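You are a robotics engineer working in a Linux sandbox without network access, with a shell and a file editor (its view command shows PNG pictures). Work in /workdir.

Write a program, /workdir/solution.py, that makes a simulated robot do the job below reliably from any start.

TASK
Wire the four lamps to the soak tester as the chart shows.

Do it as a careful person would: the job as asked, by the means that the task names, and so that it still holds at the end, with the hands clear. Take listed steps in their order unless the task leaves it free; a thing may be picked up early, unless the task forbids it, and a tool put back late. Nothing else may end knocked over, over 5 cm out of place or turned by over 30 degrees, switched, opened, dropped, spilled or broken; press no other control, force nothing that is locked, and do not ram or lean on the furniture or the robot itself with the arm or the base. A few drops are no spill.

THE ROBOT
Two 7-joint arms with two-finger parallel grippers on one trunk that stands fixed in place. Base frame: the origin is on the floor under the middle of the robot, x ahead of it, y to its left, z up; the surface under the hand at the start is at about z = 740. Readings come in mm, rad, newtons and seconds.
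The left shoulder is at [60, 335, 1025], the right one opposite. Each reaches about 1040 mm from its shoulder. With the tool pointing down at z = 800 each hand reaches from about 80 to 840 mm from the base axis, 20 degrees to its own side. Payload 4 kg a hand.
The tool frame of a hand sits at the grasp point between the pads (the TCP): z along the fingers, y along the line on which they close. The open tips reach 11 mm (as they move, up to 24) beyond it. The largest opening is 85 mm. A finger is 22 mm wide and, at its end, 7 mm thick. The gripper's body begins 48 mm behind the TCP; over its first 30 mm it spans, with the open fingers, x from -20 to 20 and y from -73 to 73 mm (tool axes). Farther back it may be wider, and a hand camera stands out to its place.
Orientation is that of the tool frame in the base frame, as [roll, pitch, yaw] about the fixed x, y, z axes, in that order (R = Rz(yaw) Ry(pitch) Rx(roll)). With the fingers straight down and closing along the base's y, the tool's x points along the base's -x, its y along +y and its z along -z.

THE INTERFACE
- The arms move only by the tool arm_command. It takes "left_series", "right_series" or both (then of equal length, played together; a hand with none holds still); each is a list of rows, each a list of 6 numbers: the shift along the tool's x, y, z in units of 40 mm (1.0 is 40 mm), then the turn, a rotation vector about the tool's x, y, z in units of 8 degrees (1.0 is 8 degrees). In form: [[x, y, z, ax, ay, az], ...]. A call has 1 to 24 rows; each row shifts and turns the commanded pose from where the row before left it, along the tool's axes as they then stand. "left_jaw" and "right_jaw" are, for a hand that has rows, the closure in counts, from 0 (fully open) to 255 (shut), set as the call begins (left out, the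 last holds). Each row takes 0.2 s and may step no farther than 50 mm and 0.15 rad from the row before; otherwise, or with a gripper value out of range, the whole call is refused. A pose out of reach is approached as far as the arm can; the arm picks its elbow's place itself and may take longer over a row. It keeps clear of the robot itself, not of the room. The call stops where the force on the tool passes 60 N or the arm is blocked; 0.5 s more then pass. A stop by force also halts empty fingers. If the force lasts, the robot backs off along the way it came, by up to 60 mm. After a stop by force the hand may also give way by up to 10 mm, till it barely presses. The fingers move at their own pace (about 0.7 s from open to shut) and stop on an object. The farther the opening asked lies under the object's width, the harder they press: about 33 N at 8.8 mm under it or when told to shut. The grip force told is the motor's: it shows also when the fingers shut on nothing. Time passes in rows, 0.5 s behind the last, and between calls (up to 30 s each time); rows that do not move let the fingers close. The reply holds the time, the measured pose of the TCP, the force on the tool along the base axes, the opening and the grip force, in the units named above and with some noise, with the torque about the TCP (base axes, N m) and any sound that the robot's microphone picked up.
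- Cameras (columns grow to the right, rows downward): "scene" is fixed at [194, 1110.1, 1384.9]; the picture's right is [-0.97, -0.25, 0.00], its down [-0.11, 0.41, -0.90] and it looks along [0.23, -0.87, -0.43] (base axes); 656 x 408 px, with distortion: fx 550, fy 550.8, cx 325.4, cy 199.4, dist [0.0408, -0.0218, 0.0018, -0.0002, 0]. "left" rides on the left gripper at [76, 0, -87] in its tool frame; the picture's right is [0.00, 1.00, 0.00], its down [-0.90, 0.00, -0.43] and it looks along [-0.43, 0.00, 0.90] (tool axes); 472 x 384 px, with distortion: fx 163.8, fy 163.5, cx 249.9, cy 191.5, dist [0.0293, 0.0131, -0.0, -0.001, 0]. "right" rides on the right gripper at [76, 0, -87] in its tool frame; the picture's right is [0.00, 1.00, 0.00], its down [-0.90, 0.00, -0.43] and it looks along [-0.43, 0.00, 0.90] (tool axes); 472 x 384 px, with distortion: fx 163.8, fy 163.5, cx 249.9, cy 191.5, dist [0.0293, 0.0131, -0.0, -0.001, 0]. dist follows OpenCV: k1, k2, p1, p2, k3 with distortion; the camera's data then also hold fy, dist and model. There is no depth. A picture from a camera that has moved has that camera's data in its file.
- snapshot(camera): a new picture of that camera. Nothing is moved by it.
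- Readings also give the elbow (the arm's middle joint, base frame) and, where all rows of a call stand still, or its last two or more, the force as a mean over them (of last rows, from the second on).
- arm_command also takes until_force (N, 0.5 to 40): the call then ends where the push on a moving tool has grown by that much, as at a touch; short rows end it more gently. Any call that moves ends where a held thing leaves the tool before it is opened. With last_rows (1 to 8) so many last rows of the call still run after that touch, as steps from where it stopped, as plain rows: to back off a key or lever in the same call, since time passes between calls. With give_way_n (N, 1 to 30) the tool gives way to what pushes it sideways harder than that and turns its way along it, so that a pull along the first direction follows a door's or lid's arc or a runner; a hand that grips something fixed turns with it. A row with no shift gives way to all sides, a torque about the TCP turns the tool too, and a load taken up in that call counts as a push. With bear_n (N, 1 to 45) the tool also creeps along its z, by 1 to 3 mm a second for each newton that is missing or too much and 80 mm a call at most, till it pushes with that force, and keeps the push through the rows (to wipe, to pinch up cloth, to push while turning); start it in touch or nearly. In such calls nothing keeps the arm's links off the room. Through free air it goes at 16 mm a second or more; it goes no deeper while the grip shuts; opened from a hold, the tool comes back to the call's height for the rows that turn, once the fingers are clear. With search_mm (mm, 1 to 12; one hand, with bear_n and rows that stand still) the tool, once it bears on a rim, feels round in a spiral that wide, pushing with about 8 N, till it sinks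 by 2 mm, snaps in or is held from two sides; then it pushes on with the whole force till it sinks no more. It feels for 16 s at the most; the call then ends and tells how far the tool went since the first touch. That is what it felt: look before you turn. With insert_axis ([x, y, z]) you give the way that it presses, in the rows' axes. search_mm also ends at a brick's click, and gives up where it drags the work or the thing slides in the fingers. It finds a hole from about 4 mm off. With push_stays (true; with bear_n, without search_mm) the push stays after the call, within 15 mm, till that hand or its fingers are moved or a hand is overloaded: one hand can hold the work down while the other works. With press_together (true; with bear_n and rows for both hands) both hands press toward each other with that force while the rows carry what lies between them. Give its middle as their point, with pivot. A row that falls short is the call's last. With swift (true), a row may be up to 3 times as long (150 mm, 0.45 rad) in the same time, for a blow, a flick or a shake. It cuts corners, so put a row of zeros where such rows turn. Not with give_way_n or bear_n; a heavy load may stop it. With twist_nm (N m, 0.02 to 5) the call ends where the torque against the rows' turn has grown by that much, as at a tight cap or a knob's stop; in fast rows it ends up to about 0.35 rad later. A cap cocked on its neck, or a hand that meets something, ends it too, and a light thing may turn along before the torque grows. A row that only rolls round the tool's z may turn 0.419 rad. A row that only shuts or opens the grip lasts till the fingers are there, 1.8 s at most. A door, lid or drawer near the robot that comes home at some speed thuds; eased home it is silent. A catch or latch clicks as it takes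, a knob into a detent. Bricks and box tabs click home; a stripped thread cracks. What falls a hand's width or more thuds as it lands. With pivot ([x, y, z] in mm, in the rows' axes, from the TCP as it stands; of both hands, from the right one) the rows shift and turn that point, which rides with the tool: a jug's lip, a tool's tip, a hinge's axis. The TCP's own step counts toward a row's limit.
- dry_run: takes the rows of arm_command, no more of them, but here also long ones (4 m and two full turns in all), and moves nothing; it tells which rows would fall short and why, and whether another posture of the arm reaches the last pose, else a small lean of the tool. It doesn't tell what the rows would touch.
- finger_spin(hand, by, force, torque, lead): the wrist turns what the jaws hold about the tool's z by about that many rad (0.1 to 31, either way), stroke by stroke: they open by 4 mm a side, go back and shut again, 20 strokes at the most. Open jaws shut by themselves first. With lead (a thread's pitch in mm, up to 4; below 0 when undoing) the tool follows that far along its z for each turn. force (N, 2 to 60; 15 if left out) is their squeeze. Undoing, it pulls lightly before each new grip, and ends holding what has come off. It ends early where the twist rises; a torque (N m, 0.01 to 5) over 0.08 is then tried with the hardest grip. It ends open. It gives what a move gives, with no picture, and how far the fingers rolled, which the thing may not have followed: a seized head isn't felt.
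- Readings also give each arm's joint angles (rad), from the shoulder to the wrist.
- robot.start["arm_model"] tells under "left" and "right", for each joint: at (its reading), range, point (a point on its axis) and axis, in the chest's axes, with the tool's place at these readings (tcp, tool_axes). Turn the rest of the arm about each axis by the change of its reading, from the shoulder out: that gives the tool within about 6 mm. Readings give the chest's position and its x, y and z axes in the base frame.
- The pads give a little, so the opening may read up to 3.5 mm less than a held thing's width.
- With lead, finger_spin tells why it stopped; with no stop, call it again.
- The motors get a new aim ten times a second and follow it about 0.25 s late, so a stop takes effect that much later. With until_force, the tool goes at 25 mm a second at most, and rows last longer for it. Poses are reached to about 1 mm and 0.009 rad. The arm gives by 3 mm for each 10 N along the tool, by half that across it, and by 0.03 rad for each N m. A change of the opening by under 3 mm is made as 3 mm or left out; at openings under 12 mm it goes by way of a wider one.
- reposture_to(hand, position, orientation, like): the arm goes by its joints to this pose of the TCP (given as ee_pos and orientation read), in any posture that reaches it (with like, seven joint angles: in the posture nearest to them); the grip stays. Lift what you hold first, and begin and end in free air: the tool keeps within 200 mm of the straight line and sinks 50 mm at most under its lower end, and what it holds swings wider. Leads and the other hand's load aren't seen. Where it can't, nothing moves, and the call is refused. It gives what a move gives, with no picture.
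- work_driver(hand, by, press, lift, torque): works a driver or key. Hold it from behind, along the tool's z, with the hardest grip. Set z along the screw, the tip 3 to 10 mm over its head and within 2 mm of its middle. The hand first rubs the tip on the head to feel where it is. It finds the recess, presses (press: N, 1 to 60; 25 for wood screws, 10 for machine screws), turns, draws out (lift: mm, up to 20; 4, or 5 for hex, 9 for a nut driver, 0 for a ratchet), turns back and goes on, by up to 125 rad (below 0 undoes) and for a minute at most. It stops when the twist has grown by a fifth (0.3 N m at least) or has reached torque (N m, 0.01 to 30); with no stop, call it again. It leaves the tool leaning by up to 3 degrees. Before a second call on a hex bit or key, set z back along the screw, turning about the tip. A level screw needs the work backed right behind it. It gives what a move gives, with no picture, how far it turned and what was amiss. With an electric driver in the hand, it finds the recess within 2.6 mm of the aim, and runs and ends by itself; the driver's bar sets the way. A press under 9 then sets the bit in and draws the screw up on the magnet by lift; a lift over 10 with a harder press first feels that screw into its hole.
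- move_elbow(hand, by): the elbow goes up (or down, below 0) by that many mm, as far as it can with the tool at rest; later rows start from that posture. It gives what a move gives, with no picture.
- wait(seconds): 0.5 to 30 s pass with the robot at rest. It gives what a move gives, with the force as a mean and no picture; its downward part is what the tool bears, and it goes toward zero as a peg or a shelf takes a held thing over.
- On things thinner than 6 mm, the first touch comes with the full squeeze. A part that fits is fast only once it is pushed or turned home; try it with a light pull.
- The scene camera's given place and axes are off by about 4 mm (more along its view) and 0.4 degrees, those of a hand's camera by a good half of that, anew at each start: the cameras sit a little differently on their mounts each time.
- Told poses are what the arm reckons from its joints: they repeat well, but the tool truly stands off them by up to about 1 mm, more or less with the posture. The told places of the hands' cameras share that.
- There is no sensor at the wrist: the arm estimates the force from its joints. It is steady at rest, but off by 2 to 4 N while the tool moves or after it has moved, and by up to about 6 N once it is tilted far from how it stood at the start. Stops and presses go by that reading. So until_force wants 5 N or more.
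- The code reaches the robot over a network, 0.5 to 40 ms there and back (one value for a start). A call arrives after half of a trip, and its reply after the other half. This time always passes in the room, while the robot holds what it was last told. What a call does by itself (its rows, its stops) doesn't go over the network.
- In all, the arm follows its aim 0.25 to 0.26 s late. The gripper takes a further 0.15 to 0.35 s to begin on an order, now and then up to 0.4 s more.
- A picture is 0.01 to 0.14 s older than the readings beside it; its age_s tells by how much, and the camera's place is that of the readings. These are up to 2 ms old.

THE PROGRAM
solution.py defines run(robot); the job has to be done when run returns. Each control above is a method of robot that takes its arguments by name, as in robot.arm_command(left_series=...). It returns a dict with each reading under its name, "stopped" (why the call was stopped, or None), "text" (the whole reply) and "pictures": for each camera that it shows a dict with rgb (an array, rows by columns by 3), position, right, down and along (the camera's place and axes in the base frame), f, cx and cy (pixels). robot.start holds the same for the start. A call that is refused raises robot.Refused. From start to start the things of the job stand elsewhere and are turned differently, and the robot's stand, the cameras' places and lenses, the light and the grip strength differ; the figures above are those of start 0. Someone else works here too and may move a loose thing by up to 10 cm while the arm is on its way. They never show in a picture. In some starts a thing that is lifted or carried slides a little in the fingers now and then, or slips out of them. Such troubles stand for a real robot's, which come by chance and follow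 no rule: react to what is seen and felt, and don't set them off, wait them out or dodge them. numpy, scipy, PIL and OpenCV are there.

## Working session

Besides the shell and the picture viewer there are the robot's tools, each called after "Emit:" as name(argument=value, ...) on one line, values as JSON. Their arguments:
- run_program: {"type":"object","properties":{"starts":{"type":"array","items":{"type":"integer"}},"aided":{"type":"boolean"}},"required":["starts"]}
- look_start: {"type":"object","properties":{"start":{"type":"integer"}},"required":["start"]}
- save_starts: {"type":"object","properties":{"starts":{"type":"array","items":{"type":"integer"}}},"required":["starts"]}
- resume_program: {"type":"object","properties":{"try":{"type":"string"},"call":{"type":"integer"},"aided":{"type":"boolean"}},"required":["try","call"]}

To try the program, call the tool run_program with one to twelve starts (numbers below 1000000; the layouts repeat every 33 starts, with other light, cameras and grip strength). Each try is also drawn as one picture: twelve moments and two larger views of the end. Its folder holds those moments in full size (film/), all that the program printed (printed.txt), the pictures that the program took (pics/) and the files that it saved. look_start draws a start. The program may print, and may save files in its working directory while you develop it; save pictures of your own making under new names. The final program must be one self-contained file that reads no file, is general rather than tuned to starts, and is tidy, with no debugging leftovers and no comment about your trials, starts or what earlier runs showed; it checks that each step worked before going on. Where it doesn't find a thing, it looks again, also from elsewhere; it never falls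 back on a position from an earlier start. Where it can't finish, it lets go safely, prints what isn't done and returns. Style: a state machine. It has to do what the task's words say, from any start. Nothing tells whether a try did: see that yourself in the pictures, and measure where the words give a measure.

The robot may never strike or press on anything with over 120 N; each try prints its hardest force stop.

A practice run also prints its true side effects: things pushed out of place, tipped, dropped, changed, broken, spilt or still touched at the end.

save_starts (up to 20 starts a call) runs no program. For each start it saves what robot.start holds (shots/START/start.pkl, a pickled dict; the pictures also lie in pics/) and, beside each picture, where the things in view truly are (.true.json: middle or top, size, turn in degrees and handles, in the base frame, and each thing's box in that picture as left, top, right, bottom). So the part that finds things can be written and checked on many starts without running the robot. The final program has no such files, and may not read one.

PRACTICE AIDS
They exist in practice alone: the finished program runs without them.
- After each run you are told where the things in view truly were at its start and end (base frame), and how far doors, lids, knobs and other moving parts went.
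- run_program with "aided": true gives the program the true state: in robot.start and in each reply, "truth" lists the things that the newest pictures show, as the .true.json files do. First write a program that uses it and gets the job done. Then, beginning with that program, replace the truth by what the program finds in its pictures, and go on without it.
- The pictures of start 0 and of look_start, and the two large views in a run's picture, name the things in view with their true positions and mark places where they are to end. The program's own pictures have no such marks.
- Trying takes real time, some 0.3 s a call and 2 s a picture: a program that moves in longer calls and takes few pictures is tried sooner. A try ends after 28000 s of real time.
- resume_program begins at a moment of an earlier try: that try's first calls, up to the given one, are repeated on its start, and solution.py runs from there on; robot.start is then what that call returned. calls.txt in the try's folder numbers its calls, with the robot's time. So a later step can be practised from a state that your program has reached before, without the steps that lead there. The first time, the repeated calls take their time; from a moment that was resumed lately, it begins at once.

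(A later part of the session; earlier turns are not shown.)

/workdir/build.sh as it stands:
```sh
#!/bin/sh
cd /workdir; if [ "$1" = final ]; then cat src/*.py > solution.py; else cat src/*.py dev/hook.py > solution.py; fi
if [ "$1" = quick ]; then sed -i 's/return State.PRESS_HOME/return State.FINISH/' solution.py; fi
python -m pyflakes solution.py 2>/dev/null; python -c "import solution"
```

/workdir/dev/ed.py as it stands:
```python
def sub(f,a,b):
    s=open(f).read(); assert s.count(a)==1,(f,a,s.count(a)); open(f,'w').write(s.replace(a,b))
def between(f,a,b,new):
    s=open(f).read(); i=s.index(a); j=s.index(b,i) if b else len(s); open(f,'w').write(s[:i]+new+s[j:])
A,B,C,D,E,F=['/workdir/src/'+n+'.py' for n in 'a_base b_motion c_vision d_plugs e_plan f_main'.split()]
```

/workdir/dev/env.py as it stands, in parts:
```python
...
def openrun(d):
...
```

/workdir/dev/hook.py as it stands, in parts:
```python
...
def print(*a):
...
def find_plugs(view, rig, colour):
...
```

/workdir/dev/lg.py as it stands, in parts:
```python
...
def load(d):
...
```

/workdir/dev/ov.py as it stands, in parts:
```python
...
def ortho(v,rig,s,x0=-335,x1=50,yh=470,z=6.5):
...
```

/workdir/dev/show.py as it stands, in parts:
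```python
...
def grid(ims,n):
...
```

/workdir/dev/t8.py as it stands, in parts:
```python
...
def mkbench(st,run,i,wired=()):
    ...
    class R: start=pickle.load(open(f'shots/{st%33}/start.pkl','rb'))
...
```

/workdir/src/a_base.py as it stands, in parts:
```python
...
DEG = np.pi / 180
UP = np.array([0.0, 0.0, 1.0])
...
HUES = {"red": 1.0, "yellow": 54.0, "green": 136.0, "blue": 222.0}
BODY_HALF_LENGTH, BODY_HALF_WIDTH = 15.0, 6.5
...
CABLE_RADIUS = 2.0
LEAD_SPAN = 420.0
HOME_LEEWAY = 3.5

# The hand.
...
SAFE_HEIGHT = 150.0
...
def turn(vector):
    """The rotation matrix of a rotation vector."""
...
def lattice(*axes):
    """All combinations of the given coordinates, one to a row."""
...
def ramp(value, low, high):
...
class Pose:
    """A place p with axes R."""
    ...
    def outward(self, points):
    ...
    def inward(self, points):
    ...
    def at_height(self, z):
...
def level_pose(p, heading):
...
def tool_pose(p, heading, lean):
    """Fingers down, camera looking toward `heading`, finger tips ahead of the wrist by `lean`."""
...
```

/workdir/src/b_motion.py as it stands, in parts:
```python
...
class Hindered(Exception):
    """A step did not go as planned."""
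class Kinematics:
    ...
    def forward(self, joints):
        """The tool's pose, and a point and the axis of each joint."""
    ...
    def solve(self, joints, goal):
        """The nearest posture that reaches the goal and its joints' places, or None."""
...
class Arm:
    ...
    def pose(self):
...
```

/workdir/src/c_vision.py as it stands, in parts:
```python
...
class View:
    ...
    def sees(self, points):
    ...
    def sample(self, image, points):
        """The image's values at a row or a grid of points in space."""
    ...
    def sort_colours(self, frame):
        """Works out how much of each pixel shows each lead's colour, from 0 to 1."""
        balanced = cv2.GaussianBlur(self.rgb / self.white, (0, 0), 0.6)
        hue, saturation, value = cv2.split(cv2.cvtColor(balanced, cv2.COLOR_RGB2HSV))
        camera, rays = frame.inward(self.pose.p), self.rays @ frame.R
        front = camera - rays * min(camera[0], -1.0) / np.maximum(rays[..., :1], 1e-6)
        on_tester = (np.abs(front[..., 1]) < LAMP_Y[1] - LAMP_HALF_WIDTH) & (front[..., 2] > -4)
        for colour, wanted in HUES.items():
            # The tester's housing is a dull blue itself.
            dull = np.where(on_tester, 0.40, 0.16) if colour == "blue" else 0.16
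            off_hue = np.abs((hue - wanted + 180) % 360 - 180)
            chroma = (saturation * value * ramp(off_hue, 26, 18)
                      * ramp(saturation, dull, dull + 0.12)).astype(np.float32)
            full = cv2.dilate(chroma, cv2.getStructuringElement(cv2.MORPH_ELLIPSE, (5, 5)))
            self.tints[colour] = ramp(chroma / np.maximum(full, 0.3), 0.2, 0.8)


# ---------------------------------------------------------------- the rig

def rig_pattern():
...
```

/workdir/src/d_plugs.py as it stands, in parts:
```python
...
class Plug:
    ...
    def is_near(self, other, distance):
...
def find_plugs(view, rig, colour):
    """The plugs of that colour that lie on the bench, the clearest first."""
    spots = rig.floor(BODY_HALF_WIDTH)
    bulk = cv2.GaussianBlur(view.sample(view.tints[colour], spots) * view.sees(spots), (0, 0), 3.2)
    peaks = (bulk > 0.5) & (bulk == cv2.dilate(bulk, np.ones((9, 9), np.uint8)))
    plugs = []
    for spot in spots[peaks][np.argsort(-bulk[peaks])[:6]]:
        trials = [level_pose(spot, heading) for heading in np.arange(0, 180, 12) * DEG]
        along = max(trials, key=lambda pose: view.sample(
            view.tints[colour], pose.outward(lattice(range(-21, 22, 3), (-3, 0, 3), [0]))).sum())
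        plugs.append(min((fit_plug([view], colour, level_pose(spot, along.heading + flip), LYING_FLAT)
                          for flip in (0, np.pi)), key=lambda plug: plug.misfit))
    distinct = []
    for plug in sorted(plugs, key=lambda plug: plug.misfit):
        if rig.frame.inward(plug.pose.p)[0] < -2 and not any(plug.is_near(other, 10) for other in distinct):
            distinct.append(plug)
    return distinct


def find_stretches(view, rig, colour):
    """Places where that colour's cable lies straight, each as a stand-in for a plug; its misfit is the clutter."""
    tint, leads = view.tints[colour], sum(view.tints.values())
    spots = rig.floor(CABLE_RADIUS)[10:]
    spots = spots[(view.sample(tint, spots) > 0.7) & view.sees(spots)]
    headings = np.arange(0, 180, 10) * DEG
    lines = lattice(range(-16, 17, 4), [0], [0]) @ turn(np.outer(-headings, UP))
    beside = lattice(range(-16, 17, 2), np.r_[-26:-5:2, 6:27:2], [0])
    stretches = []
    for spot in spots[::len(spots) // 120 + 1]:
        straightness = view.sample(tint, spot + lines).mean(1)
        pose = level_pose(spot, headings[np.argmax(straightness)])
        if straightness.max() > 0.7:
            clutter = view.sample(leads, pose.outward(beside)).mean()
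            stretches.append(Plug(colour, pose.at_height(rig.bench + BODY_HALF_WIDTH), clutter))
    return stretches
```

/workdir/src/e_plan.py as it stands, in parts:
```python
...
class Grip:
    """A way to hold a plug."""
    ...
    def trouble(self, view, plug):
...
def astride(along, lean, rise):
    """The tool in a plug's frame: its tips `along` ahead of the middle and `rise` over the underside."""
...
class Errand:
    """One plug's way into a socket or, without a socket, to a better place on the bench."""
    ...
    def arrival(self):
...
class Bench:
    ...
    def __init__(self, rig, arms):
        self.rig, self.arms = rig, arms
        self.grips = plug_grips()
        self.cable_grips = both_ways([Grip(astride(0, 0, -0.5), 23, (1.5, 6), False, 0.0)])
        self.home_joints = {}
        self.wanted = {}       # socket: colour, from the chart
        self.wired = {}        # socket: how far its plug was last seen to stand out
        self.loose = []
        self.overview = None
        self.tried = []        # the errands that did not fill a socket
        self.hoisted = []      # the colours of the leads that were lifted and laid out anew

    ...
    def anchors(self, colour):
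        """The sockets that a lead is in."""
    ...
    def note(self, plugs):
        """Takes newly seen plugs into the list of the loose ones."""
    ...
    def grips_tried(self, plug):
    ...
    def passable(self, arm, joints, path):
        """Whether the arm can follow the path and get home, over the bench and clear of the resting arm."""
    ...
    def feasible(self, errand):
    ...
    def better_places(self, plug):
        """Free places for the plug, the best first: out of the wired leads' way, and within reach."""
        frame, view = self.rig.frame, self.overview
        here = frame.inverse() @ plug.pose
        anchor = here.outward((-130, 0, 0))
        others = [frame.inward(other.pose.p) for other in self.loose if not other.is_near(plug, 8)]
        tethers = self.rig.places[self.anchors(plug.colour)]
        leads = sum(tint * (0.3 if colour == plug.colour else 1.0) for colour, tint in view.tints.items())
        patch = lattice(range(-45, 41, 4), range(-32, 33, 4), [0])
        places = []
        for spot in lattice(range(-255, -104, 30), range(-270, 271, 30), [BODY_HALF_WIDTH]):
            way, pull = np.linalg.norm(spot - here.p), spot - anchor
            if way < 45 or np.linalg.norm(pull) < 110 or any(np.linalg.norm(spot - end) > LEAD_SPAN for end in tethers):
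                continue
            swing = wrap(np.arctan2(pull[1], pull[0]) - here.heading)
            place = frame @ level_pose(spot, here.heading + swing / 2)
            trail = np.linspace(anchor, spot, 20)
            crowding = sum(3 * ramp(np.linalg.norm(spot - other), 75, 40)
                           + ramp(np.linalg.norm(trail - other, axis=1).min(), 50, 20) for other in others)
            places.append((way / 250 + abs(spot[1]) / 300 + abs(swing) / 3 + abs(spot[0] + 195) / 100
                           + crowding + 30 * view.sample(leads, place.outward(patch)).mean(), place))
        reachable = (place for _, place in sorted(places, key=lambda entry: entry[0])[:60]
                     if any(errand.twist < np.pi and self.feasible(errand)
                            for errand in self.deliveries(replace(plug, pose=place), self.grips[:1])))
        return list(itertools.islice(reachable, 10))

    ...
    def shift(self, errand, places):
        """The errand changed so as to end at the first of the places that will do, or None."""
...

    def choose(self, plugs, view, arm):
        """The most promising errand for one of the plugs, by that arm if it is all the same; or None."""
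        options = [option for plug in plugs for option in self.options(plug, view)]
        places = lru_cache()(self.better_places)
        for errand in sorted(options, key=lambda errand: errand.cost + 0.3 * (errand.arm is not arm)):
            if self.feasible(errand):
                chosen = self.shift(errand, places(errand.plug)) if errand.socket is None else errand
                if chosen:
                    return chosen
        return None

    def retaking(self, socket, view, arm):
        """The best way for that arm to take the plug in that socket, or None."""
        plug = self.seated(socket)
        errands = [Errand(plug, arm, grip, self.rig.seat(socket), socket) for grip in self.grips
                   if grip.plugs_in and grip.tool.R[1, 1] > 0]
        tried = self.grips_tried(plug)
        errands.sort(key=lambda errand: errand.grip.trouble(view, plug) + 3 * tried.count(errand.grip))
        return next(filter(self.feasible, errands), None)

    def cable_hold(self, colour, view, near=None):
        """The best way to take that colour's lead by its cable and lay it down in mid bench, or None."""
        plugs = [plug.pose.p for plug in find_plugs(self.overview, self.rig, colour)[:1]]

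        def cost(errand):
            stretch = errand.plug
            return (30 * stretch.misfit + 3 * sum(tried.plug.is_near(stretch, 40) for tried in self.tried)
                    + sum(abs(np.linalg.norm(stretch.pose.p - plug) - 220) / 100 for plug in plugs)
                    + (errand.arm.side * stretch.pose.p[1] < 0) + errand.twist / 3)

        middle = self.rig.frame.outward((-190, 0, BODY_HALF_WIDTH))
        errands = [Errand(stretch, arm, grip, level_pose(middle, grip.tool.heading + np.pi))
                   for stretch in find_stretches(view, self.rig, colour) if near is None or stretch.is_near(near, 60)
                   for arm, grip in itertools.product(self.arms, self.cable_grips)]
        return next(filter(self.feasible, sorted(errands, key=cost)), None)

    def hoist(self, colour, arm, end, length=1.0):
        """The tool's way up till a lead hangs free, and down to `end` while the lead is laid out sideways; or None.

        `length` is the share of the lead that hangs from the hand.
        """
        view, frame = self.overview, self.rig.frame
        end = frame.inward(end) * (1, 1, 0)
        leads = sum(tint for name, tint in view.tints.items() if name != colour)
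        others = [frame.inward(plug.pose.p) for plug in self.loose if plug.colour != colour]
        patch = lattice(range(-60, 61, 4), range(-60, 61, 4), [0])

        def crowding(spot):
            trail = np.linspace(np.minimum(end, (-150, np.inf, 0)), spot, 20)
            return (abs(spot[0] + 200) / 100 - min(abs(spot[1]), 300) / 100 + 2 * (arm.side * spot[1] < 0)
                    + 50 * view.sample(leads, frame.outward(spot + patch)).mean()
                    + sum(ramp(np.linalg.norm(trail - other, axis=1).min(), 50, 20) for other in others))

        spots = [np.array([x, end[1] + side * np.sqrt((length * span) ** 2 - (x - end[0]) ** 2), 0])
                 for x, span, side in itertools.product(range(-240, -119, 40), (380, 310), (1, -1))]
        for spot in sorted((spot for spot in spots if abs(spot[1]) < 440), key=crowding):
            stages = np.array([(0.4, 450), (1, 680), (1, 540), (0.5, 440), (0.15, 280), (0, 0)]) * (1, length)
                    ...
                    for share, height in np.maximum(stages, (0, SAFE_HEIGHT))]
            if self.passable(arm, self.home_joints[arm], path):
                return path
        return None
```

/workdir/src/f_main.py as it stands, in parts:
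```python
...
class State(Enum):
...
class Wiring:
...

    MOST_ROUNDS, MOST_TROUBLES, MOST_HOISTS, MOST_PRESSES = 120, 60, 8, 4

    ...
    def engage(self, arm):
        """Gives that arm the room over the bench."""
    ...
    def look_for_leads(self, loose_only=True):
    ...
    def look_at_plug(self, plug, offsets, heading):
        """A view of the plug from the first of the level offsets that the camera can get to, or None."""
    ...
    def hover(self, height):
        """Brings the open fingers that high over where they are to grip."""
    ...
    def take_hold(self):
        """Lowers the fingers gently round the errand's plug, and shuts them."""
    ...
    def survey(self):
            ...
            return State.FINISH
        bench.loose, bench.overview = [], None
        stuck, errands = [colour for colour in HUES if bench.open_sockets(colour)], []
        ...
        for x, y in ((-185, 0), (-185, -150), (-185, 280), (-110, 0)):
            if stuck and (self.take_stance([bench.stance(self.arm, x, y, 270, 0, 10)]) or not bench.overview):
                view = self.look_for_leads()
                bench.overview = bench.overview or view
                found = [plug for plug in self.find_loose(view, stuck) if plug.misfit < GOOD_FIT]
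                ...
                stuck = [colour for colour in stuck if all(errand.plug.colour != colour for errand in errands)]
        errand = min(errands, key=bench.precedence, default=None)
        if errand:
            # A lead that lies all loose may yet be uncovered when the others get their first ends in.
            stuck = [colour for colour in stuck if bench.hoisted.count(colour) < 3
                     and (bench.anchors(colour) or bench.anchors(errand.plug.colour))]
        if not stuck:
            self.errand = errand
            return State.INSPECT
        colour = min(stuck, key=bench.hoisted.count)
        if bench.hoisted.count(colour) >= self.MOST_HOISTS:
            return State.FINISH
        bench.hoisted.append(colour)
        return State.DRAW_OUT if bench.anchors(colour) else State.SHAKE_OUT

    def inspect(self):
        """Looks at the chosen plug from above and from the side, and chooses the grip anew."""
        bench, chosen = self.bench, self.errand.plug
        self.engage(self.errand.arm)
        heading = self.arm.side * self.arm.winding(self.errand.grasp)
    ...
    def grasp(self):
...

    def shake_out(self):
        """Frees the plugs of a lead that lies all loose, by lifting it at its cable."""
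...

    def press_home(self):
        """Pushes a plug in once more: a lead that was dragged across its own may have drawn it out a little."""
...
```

View /workdir/view/a.png

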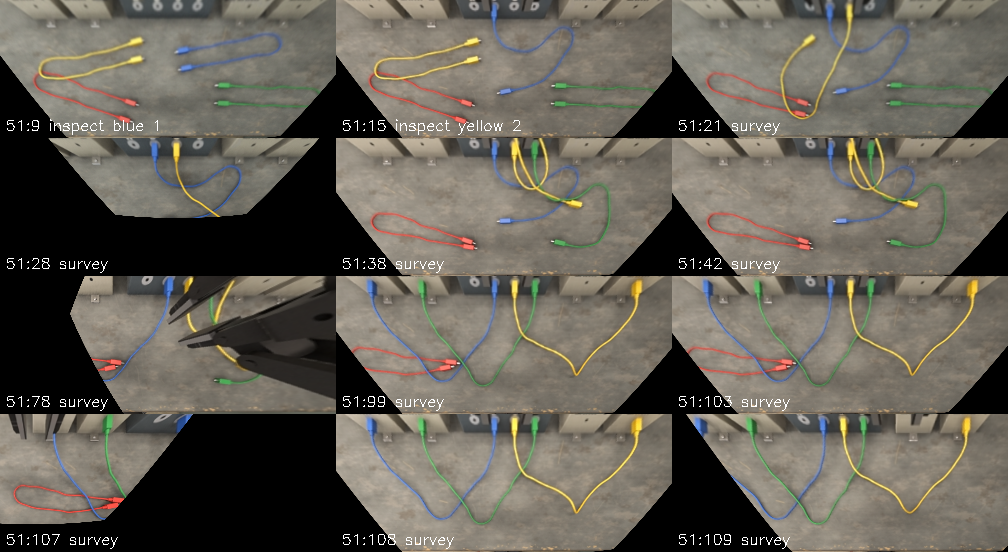

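```bash
cd /workdir && ls runs/026_start51/film; cat dev/env.py dev/t8.py; awk '/^SHAKE_OUT red p42/{f=1} f{print; n++} n>5{exit}' runs/026_start51/log.txt | cut -c1-170;  grep -B8 -A12 "CARRY: the left" runs/026_start50/log.txt | cut -c1-220
```

```text
00_0s.png
01_25s.png
02_50s.png
03_91s.png
04_119s.png
05_154s.png
06_197s.png
07_247s.png
08_309s.png
09_435s.png
10_538s.png
11_654s.png
import sys,glob,time,pickle
sys.path.insert(0,'/workdir/dev'); sys.path.insert(0,'/workdir')
for f in sorted(glob.glob('/workdir/src/*.py')): exec(compile(open(f).read(),f,'exec'))
import lg
from show import grid
np.set_printoptions(precision=2,suppress=True,linewidth=170)
class FakeArm:
    def __init__(s,n): s.name=n; s.mount=Pose()
exec(open('/workdir/dev/draw.py').read())
def openrun(d):
    L=lg.load(d); p,R,places,m=L['extra']['rig']; rig=Rig(Pose(p,R)); rig.places=places
    arms={n:FakeArm(n) for n in m}
    for n in m: arms[n].mount=Pose(*m[n])
    bench=rig.frame.outward(lattice(np.arange(-320,-10,12),np.arange(-500,501,12),[0]))
    def view(i,col=True):
        e=L['log'][i]; v=View(e['pic'],arms[e['cam']].mount)
        w=View([x for x in L['log'] if x['cam']==e['cam']][0]['pic'],Pose()); w.balance(bench); v.white=w.white
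        v.balance(bench)
        if col: v.sort_colours(rig.frame)
        return v
    return L['log'],rig,view,arms
exec(open('/workdir/dev/env.py').read())
def mkbench(st,run,i,wired=()):
    L,rig,view,fa=openrun(run)
    class R: start=pickle.load(open(f'shots/{st%33}/start.pkl','rb'))
    arms=[Arm(R,'left'),Arm(R,'right')]; b=Bench(rig,arms)
    b.wanted={0:'red',1:'blue',2:'yellow',3:'green',4:'blue',5:'green',6:'red',7:'yellow'}
    for a in arms: b.home_joints[a]=a.foresee(a.joints,[b.home(a)])[0][-1]
    b.overview=view(i); b.wired={s:0 for s in wired}
    return b,rig,view,arms
if __name__=='__main__':
  for st,run,i in ((7,'runs/019_start7',27),(26,'runs/019_start26',9)):
    b,rig,view,arms=mkbench(st,run,i)
    for c in HUES:
        t=time.time(); e=b.cable_hold(c,b.overview); p=b.hoist(c,e.arm,e.goal.p,0.75)
        print(c,rig.frame.inward(e.plug.pose.p),round(e.plug.pose.heading/DEG),e.arm.name,round(e.arm.winding(e.grasp)/DEG),round(e.arm.winding(e.arrival)/DEG),p and rig.frame.inward(p[1].p),round(time.time()-t,1))
SHAKE_OUT red p42
   found red 0.19[-243 104 6]h37
!! SHAKE_OUT: there is no way to take the red lead
RECOVER
SURVEY
  #147 t250 l 5  p[-185.1 70.7 269.7] F[1 -1 1] g22.8 
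  #58 t95 l 19 t_jaw=186 p[-112.4 -170.2 88.4] F[0 0 -0] g23.1 
  #59 pic 18 left
   locate 3 blue 0.025 z6.5 p-0 raw[-106.9 -161.9 6.8][-5.4 0.4 108.1] truth [-0.4 0.7 -0.0] tilt 90
  #60 t96 l 4  p[-104.4 -167.1 51.8] F[0 -1 2] g23.1 
  #61 t98 l 5 force=8 p[-105.4 -167.5 28.6] F[0 -2 0] g23.1 
  #62 t99 l 1 t_jaw=255 p[-105.4 -167.6 29.5] F[0 -0 1] g13.3 
CARRY
  #63 t101 l 24  p[-106.5 -166.6 101.3] F[0 -0 1] g13.3 left hand out of reach, approached as far as the arm can: row 4 (row 4: joint 4 at its end (1 is at the should
!! CARRY: the left arm did not arrive: out of reach
RECOVER
  #64 t102 l 1  p[-109.7 -165.5 101.1] F[1 -0 0] g13.3 
  #65 t106 l 16 force=8 p[-109.5 -165.6 31.6] F[-0 0 2] g13.3 
  #66 t107 l 1 t_jaw=186 p[-109.5 -165.6 31.6] F[-0 0 3] g22.8 
SURVEY
  #67 t108 l 24  p[-110.8 -165.5 130.0] F[-0 0 0] g22.8 left hand out of reach, approached as far as the arm can: row 3 (row 3: joint 4 at its end (1 is at the should
!! SURVEY: the left arm did not arrive: out of reach
RECOVER
SURVEY
  #68 t115 l 24  p[-187.7 75.1 263.2] F[-2 -0 -0] g22.8 
  #69 t116 l 2  p[-186.1 70.4 271.3] F[-0 -1 -0] g22.8 
  #70 t117 l 3  p[-185.0 -0.5 269.9] F[-2 1 1] g22.8 
```

```bash
cd /workdir && cat > /tmp/t.py <<'EOF'
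__name__='x'
exec(open('/workdir/dev/t8.py').read())
b,rig,view,arms=mkbench(50,'runs/026_start50',15)
L=openrun('runs/026_start50')[0]
a=arms[0]
print('range',a.kinematics.low,a.kinematics.high); print('home',b.home_joints[a])
for i in (15,16,17,18,19,20,21,22):
    r=L[i]['rep']; print(i,L[i]['tag'],L[i]['cam'],np.array(r['left_joint angles']),rig.frame.inward(r['left_ee_pos']),np.array(r['left_orientation']))
r=L[18]['rep']; j=np.array(r['left_joint angles']); p=a.kinematics.forward(j)[0]
for z in (90,100,120,150):
    s=a.kinematics.solve(j,p.at_height(740+z)); print(z,s and s[0]); j=s[0] if s else j
b,rig,view,arms=mkbench(51,'runs/026_start51',38,(1,2,3))
e=b.cable_hold('red',b.overview); print(rig.frame.inward(e.plug.pose.p),e.arm.name)
EOF
python /tmp/t.py; grep -n -B3 -A3 "pic 38 " runs/026_start51/log.txt | cut -c1-150
```

```text
range [-3.05 -2.2  -3.05  0.03 -3.05 -2.04 -3.05] [3.05 2.2  3.05 2.53 3.05 2.04 3.05]
home [ 0.16  0.41 -0.82  1.63  0.55  1.12  2.01]
15 survey right [-1.11  0.32 -0.87  1.75  0.26  1.19  2.44] [-228.27  510.26  260.87] [-3.14 -0.   -2.27]
16 inspect blue 1 right [-1.11  0.33 -0.87  1.75  0.26  1.19  2.44] [-228.27  510.16  260.87] [-3.14 -0.   -2.27]
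17 inspect blue 1 right [-1.11  0.33 -0.87  1.75  0.26  1.19  2.44] [-228.27  510.16  260.77] [-3.14 -0.   -2.27]
18 grasp blue 1 left [ 0.96  1.22 -0.29  0.58  0.68  1.48  0.05] [-112.38 -170.24   88.37] [-2.75  0.14 -1.21]
19 survey left [ 0.2   0.71 -1.18  1.4   0.82  1.42  1.77] [-185.03   -0.53  269.87] [3.14 0.17 3.14]
20 inspect blue 1 right [-1.35  0.58 -1.41  1.75  0.59  1.33  2.09] [-228.67  509.36  260.37] [-3.14 -0.   -2.27]
21 inspect blue 1 right [-1.35  0.58 -1.41  1.75  0.59  1.33  2.09] [-228.77  509.55  260.37] [-3.14 -0.   -2.27]
22 grasp blue 1 left [ 0.96  1.2  -0.5   0.68  0.85  1.5  -0.11] [-160.74 -185.87   86.37] [-2.76  0.13 -1.2 ]
90 [ 0.96  1.21 -0.29  0.58  0.68  1.49  0.05]
100 [ 0.96  1.2  -0.29  0.57  0.68  1.5   0.06]
120 [ 0.97  1.19 -0.29  0.54  0.68  1.54  0.08]
150 [ 0.97  1.17 -0.29  0.48  0.67  1.61  0.12]
[-217.   320.     6.5] left
215-SURVEY
216-  #138 t237 l 8  p[-184.6 70.0 270.2] F[0 1 1] g22.8 
217-  #139 t238 l 3  p[-184.8 0.2 269.0] F[1 -1 -1] g22.8 
218:  #140 pic 38 left
219-   found red 0.19[-243 104 6]h37
220-   found yellow 0.02[-135 -198 6]h-103 | 0.15[-8 -44 6]h24 | 0.22[-6 -116 6]h8
221-   found green 0.03[-243 -154 6]h76
```

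```bash
cd /workdir && cat > /tmp/t.py <<'EOF'
__name__='x'
exec(open('/workdir/dev/t8.py').read())
b,rig,view,arms=mkbench(50,'runs/026_start50',15)
a=arms[0]
for j4 in (0.03,0.1,0.2,0.3,0.4,0.5,0.6,0.7,0.8):
    t,P,_=a.kinematics.forward(np.array([.96,1.2,-.29,j4,.68,1.5,.05])); print(j4,np.linalg.norm(P[5]-P[1]).round(1))
for st in (17,18,0):
    s=pickle.load(open(f'shots/{st}/start.pkl','rb')); print(s['chest position'])
L=openrun('runs/026_start50')[0]; r=L[18]['rep']; print(r['chest position'], r['left_ee_pos'], a.kinematics.forward(np.array(r['left_joint angles']))[0].p)
import glob
for d in sorted(glob.glob('runs/02[16]*')):
    L=lg.load(d)['log']; print(d[5:], L[3]['rep']['chest position'], min(min(e['rep'][k+'_joint angles'][3] for k in('left','right')) for e in L))
b,rig,view,arms=mkbench(51,'runs/026_start51',38,(1,2,3))
for e in [b.cable_hold('red',b.overview)]: print(rig.frame.inward(e.plug.pose.p),e.arm.name)
EOF
python /tmp/t.py; grep -h "out of reach" runs/02*/log.txt | grep -o "row [0-9]*: .*" | cut -d: -f2 | sort | uniq -c
```

```text
0.03 735.0
0.1 734.1
0.2 731.3
0.3 726.8
0.4 720.4
0.5 712.3
0.6 702.5
0.7 690.9
0.8 677.7
[0.1, 0.2, 1024.7]
[0.2, 0.0, 1024.8]
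[0.1, -0.1, 1024.7]
[-0.0, 0.0, 1024.7] [514.0, -190.8, 827.9] [ 513.66 -190.43  828.01]
021_start16 [-0.0, -0.0, 1024.9] 0.705
021_start19 [0.1, -0.0, 1024.8] 0.639
021_start23 [0.1, -0.1, 1024.8] 0.693
021_start25 [0.0, 0.0, 1024.9] 0.426
021_start26 [-0.0, -0.2, 1024.9] 0.372
021_start30 [-0.1, -0.0, 1024.6] 0.593
021_start8 [0.0, -0.1, 1024.7] 0.361
021_start9 [0.1, -0.1, 1024.8] 0.539
026_start44 [-0.1, 0.1, 1024.8] 0.281
026_start45 [0.1, -0.1, 1024.8] 0.588
026_start47 [-0.0, -0.1, 1024.8] 0.447
026_start48 [-0.1, 0.1, 1024.8] 0.518
026_start50 [-0.1, 0.0, 1024.8] 0.567
026_start51 [-0.1, 0.0, 1024.8] 0.62
026_start53 [-0.0, -0.0, 1024.7] 0.709
026_start55 [-0.2, 0.1, 1024.8] 0.394
026_start57 [-0.1, -0.1, 1024.8] 0.71
026_start61 [0.1, -0.2, 1024.7] 0.707
026_start62 [-0.0, 0.0, 1024.9] 0.663
026_start64 [-0.1, -0.0, 1024.9] 0.607
[-217.   320.     6.5] left
      2  joint 4 at its end (1 is at the should
      3  the arm would meet the other arm; sho
```

```bash
cd /workdir && cat > /tmp/e.py <<'EOF'
exec(open('dev/ed.py').read())
between(D,'def find_stretches',None,'''def find_stretches(view, rig, colour):
    """Places where that colour's cable lies straight, each as a pose along it and the clutter beside it."""
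    tint, leads = view.tints[colour], sum(view.tints.values())
    spots = rig.floor(CABLE_RADIUS)[10:]
    spots = spots[view.colour_at(colour, spots) > 0.7]
    headings = np.arange(0, 180, 6) * DEG
    lines = lattice(range(-16, 17, 4), [0], [0]) @ turn(np.outer(-headings, UP))
    beside = lattice(range(-16, 17, 2), np.r_[-26:-5:2, 6:27:2], [0])
    stretches = []
    for spot in spots[::len(spots) // 120 + 1]:
        straightness = view.sample(tint, spot + lines).mean(1)
        pose = level_pose(spot, headings[np.argmax(straightness)])
        if straightness.max() > 0.7:
            stretches.append((pose, view.sample(leads, pose.outward(beside)).mean()))
    return stretches


''')
sub(D,'cv2.GaussianBlur(view.sample(view.tints[colour], spots) * view.sees(spots), (0, 0), 3.2)','cv2.GaussianBlur(view.colour_at(colour, spots), (0, 0), 3.2)')
sub(C,'''            self.tints[colour] = ramp(chroma / np.maximum(full, 0.3), 0.2, 0.8)
''','''            self.tints[colour] = ramp(chroma / np.maximum(full, 0.3), 0.2, 0.8)

    def colour_at(self, colour, points):
        return self.sample(self.tints[colour], points) * self.sees(points)
''')
sub(A,'LEAD_SPAN = 420.0\n','LEAD_SPAN = 420.0\nCABLE_HOLD = 70.0\n')
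sub(E,'Grip(astride(0, 0, -0.5), 23','Grip(astride(-CABLE_HOLD, 0, -0.5), 23')
sub(E,'        self.overview = None\n','        self.overviews = []    # the newest views of the whole bench, the first from over its middle\n')
sub(E,'frame, view = self.rig.frame, self.overview\n','frame, view = self.rig.frame, self.overviews[0]\n')
sub(E,'view, frame = self.overview, self.rig.frame\n','frame, view = self.rig.frame, self.overviews[0]\n')
sub(E,'for other in self.loose if not other.is_near(plug, 8)]','for other in self.loose if other is not plug]')
between(E,'    def choose(self, plugs','    def retaking','''    def first_possible(self, errands):
        """The first of the errands that can be done, with a place to go to if it has no socket; or None."""
        places = lru_cache()(self.better_places)
        possible = (self.shift(errand, places(errand.plug)) if errand.socket is None else errand
                    for errand in errands if self.feasible(errand))
        return next(filter(None, possible), None)

    def choose(self, plugs, view, arm):
        """The most promising errand for one of the plugs, by that arm if it is all the same; or None."""
        options = [option for plug in plugs for option in self.options(plug, view)]
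        return self.first_possible(sorted(options, key=lambda errand: errand.cost + 0.3 * (errand.arm is not arm)))

''')
sub(E,'''        errands.sort(key=lambda errand: errand.grip.trouble(view, plug) + 3 * tried.count(errand.grip))
        return next(filter(self.feasible, errands), None)
''','''        errands.sort(key=lambda errand: errand.grip.trouble(view, plug) + 3 * tried.count(errand.grip))
        return self.first_possible(errands)
''')
between(E,'    def cable_hold(self','        frame, view = self.rig.frame, self.overviews[0]\n        end =','''    def cable_hold(self, colour, views):
        """The best way to lay a plug of that colour elsewhere by the cable close behind it, or None."""
        ends = [plug for view in self.overviews for plug in find_plugs(view, self.rig, colour)[:1]]
        self.note(ends[:1])
        candidates = []
        for view, flip in itertools.product(views, (0, np.pi)):
            for stretch, clutter in find_stretches(view, self.rig, colour):
                pose = stretch @ Pose(R=turn(UP * flip)) @ Pose((CABLE_HOLD, 0, BODY_HALF_WIDTH - CABLE_RADIUS))
                stand_in = Plug(colour, pose, 0.0)
                astray = min((np.linalg.norm(pose.p - end.pose.p) for end in ends), default=0.0)
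                tried = sum(grip in self.cable_grips for grip in self.grips_tried(stand_in))
                candidates.append((30 * clutter + astray / 40 + tried, stand_in))
        candidates.sort(key=lambda candidate: candidate[0])
        return self.first_possible(Errand(stand_in, arm, grip, stand_in.pose) for _, stand_in in candidates[:8]
                                   for grip, arm in itertools.product(self.cable_grips, self.arms))

    def would_fling(self, colour):
        """Whether that lead touches one that is in no socket, which a hoist might throw off the bench."""
        floor = self.rig.floor(CABLE_RADIUS)
        return any((cv2.dilate(view.colour_at(colour, floor), np.ones((9, 9))) * view.colour_at(other, floor)).max() > 0.7
                   for view in self.overviews for other in HUES if other != colour and not self.anchors(other))

    def hoist(self, colour, arm, end):
        """The tool's way up till a lead hangs free, and down to `end` while the lead is laid out sideways; or None."""
''')
sub(E,'np.sqrt((length * span) ** 2','np.sqrt(span ** 2')
between(E,'''        for spot in sorted((spot for spot in spots if abs''','''            if self.passable(arm, self.home_joints[arm], path):''','''        stages = (0.4, 450), (1, 680), (1, 540), (0.5, 440), (0.15, 280), (0, SAFE_HEIGHT)
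        for spot in sorted((spot for spot in spots if abs(spot[1]) < 440), key=crowding):
            path = [frame @ tool_pose(end + share * (spot - end), 0, (height - 80) / 6.5 * DEG).at_height(height)
                    for share, height in stages]
''')
sub(E,'''        return any((cv2.dilate(view.colour_at(colour, floor), np.ones((9, 9))) * view.colour_at(other, floor)).max() > 0.7
                   for view in self.overviews for other in HUES if other != colour and not self.anchors(other))
''','''        reaches = [(view, cv2.dilate(view.colour_at(colour, floor), np.ones((9, 9)))) for view in self.overviews]
        return any((reach * view.colour_at(other, floor)).max() > 0.7
                   for view, reach in reaches for other in HUES if other != colour and not self.anchors(other))
''')
for f in (E,F):
    s=open(f).read().replace('hoisted','freed').replace('MOST_HOISTS','MOST_FREEINGS').replace('SHAKE_OUT','TEASE_OUT'); open(f,'w').write(s)
sub(E,'self.freed = []      # the colours of the leads that were lifted and laid out anew','self.freed = []        # the colour of each lead whose plug had to be freed, once for each time')
sub(F,'bench.loose, bench.overview = [], None','bench.loose, bench.overviews = [], []')
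sub(F,'or not bench.overview):','or not bench.overviews):')
sub(F,'bench.overview = bench.overview or view','bench.overviews.append(view)')
between(F,'''        errand = min(errands, key=bench.precedence''','''    def inspect(self)''','''        errand = min(errands, key=bench.precedence, default=None)
        risky = [colour for colour in stuck if bench.anchors(colour) and bench.would_fling(colour)]
        if errand:
            stuck = [colour for colour in stuck if bench.freed.count(colour) < 3]
        if errand and not bench.anchors(errand.plug.colour):
            # A lead that lies all loose may yet be uncovered when the others get their first ends in.
            stuck = [colour for colour in stuck if bench.anchors(colour) and colour not in risky]
        if not stuck:
            self.errand = errand
            return State.INSPECT
        colour = min(stuck, key=lambda colour: bench.freed.count(colour) + 3 * (colour in risky))
        bench.freed.append(colour)
        times = bench.freed.count(colour)
        if times > self.MOST_FREEINGS:
            return State.FINISH
        return State.DRAW_OUT if bench.anchors(colour) and times % 3 else State.TEASE_OUT

''')
between(F,'''    def shake_out(self)''','''    def press_home(self)''','''    def tease_out(self):
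        """Frees a plug that has no room for the fingers, by taking its cable."""
        bench, colour = self.bench, self.bench.freed[-1]
        errand = self.errand = bench.cable_hold(colour, bench.overviews)
        if errand:
            self.engage(errand.arm)
            over_cable = -CABLE_HOLD * errand.plug.pose.R[:, 0]
            errand = bench.cable_hold(colour, [self.look_at_plug(errand.plug, [over_cable], 0) or self.look_for_leads()])
        if errand is None:
            raise Hindered(f"there is no way to take the {colour} lead")
        self.errand = errand
        self.engage(errand.arm)
        self.hover(40)
        self.take_hold()
        self.tugged = set(bench.wired)
        return State.LAY_DOWN

''')
EOF
python /tmp/e.py; ./build.sh; awk 'length>120{print FILENAME": "FNR}' src/*.py; sed -i 's/SHAKE/TEASE/' dev/sm.py; sed -i 's/hoisted/freed/' dev/hook.py; sed -i 's/b.overview=view(i)/b.overviews=[view(i)]/' dev/t8.py
cat > /tmp/t.py <<'EOF'
__name__='x'
exec(open('/workdir/dev/t8.py').read()); exec(open('/workdir/dev/ov.py').read())
ims=[]
for st,run,i,c,w in ((51,'runs/026_start51',38,'red',(1,2,3)),(50,'runs/026_start50',42,'green',(0,1,2)),(44,'runs/026_start44',39,'yellow',(0,1,3)),(7,'runs/020_start7',43,'green',(0,1,2))):
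    b,rig,view,arms=mkbench(st,run,i,w); b.overviews=[view(i+k) for k in range(4)]
    b.loose=[p for k in HUES for p in find_plugs(b.overviews[0],rig,k)[:1] if p.misfit<.17]
    t=time.time(); e=b.cable_hold(c,b.overviews); print(st,e.arm.name,rig.frame.inward(e.grasp.p),rig.frame.inward(e.arrival.p),round(e.twist/DEG),round(time.time()-t,1),[b.would_fling(k) for k in HUES])
    im=ortho(b.overviews[0],rig,1.6)
    px=lambda p:tuple(int(v) for v in ((470-rig.frame.inward(p)[1])/1.6,(50-rig.frame.inward(p)[0])/1.6))
    cv2.arrowedLine(im,px(e.grasp.p),px(e.plug.pose.p),(255,255,255)); cv2.arrowedLine(im,px(e.arrival.p),px(e.goal.p),(255,0,255)); ims.append(im)
cv2.imwrite('view/a.png',grid(ims,2))
b,rig,view,arms=mkbench(7,'runs/020_start7',15,(1,)); print(b.would_fling('blue'))
EOF
python /tmp/t.py
```

```text
src/f_main.py: 397
51 left [-209.   178.    23.1] [-155.2   159.31   23.1 ] 16 1.3 [False, False, False, False]
50 left [-229.  -190.    23.1] [-166.88 -129.97   23.1 ] 14 1.1 [False, False, False, False]
44 left [-153.   124.    23.1] [-196.77   69.98   23.1 ] 11 1.5 [True, False, False, True]
7 left [-117.     2.    23.1] [-210.21 -113.79   23.1 ] 52 0.9 [True, True, False, True]
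True
```

View /workdir/view/a.png

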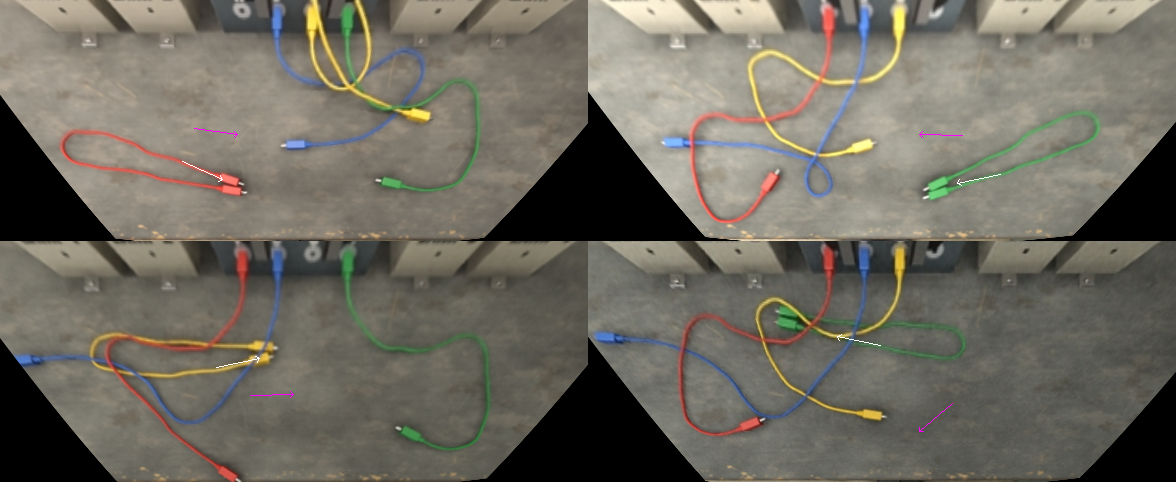

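```bash
cd /workdir && cat > /tmp/e.py <<'EOF'
exec(open('dev/ed.py').read())
between(F,'''            over_cable = -CABLE_HOLD''','''        if errand is None:
            raise Hindered(f"there is no way to take the {colour} lead")''','''            above = self.look_at_plug(errand.plug, [-CABLE_HOLD * errand.plug.pose.R[:, 0]], 0)
            errand = bench.cable_hold(colour, [above or self.look_for_leads()])
''')
EOF
python /tmp/e.py; ./build.sh
```

```text
(no output)
```

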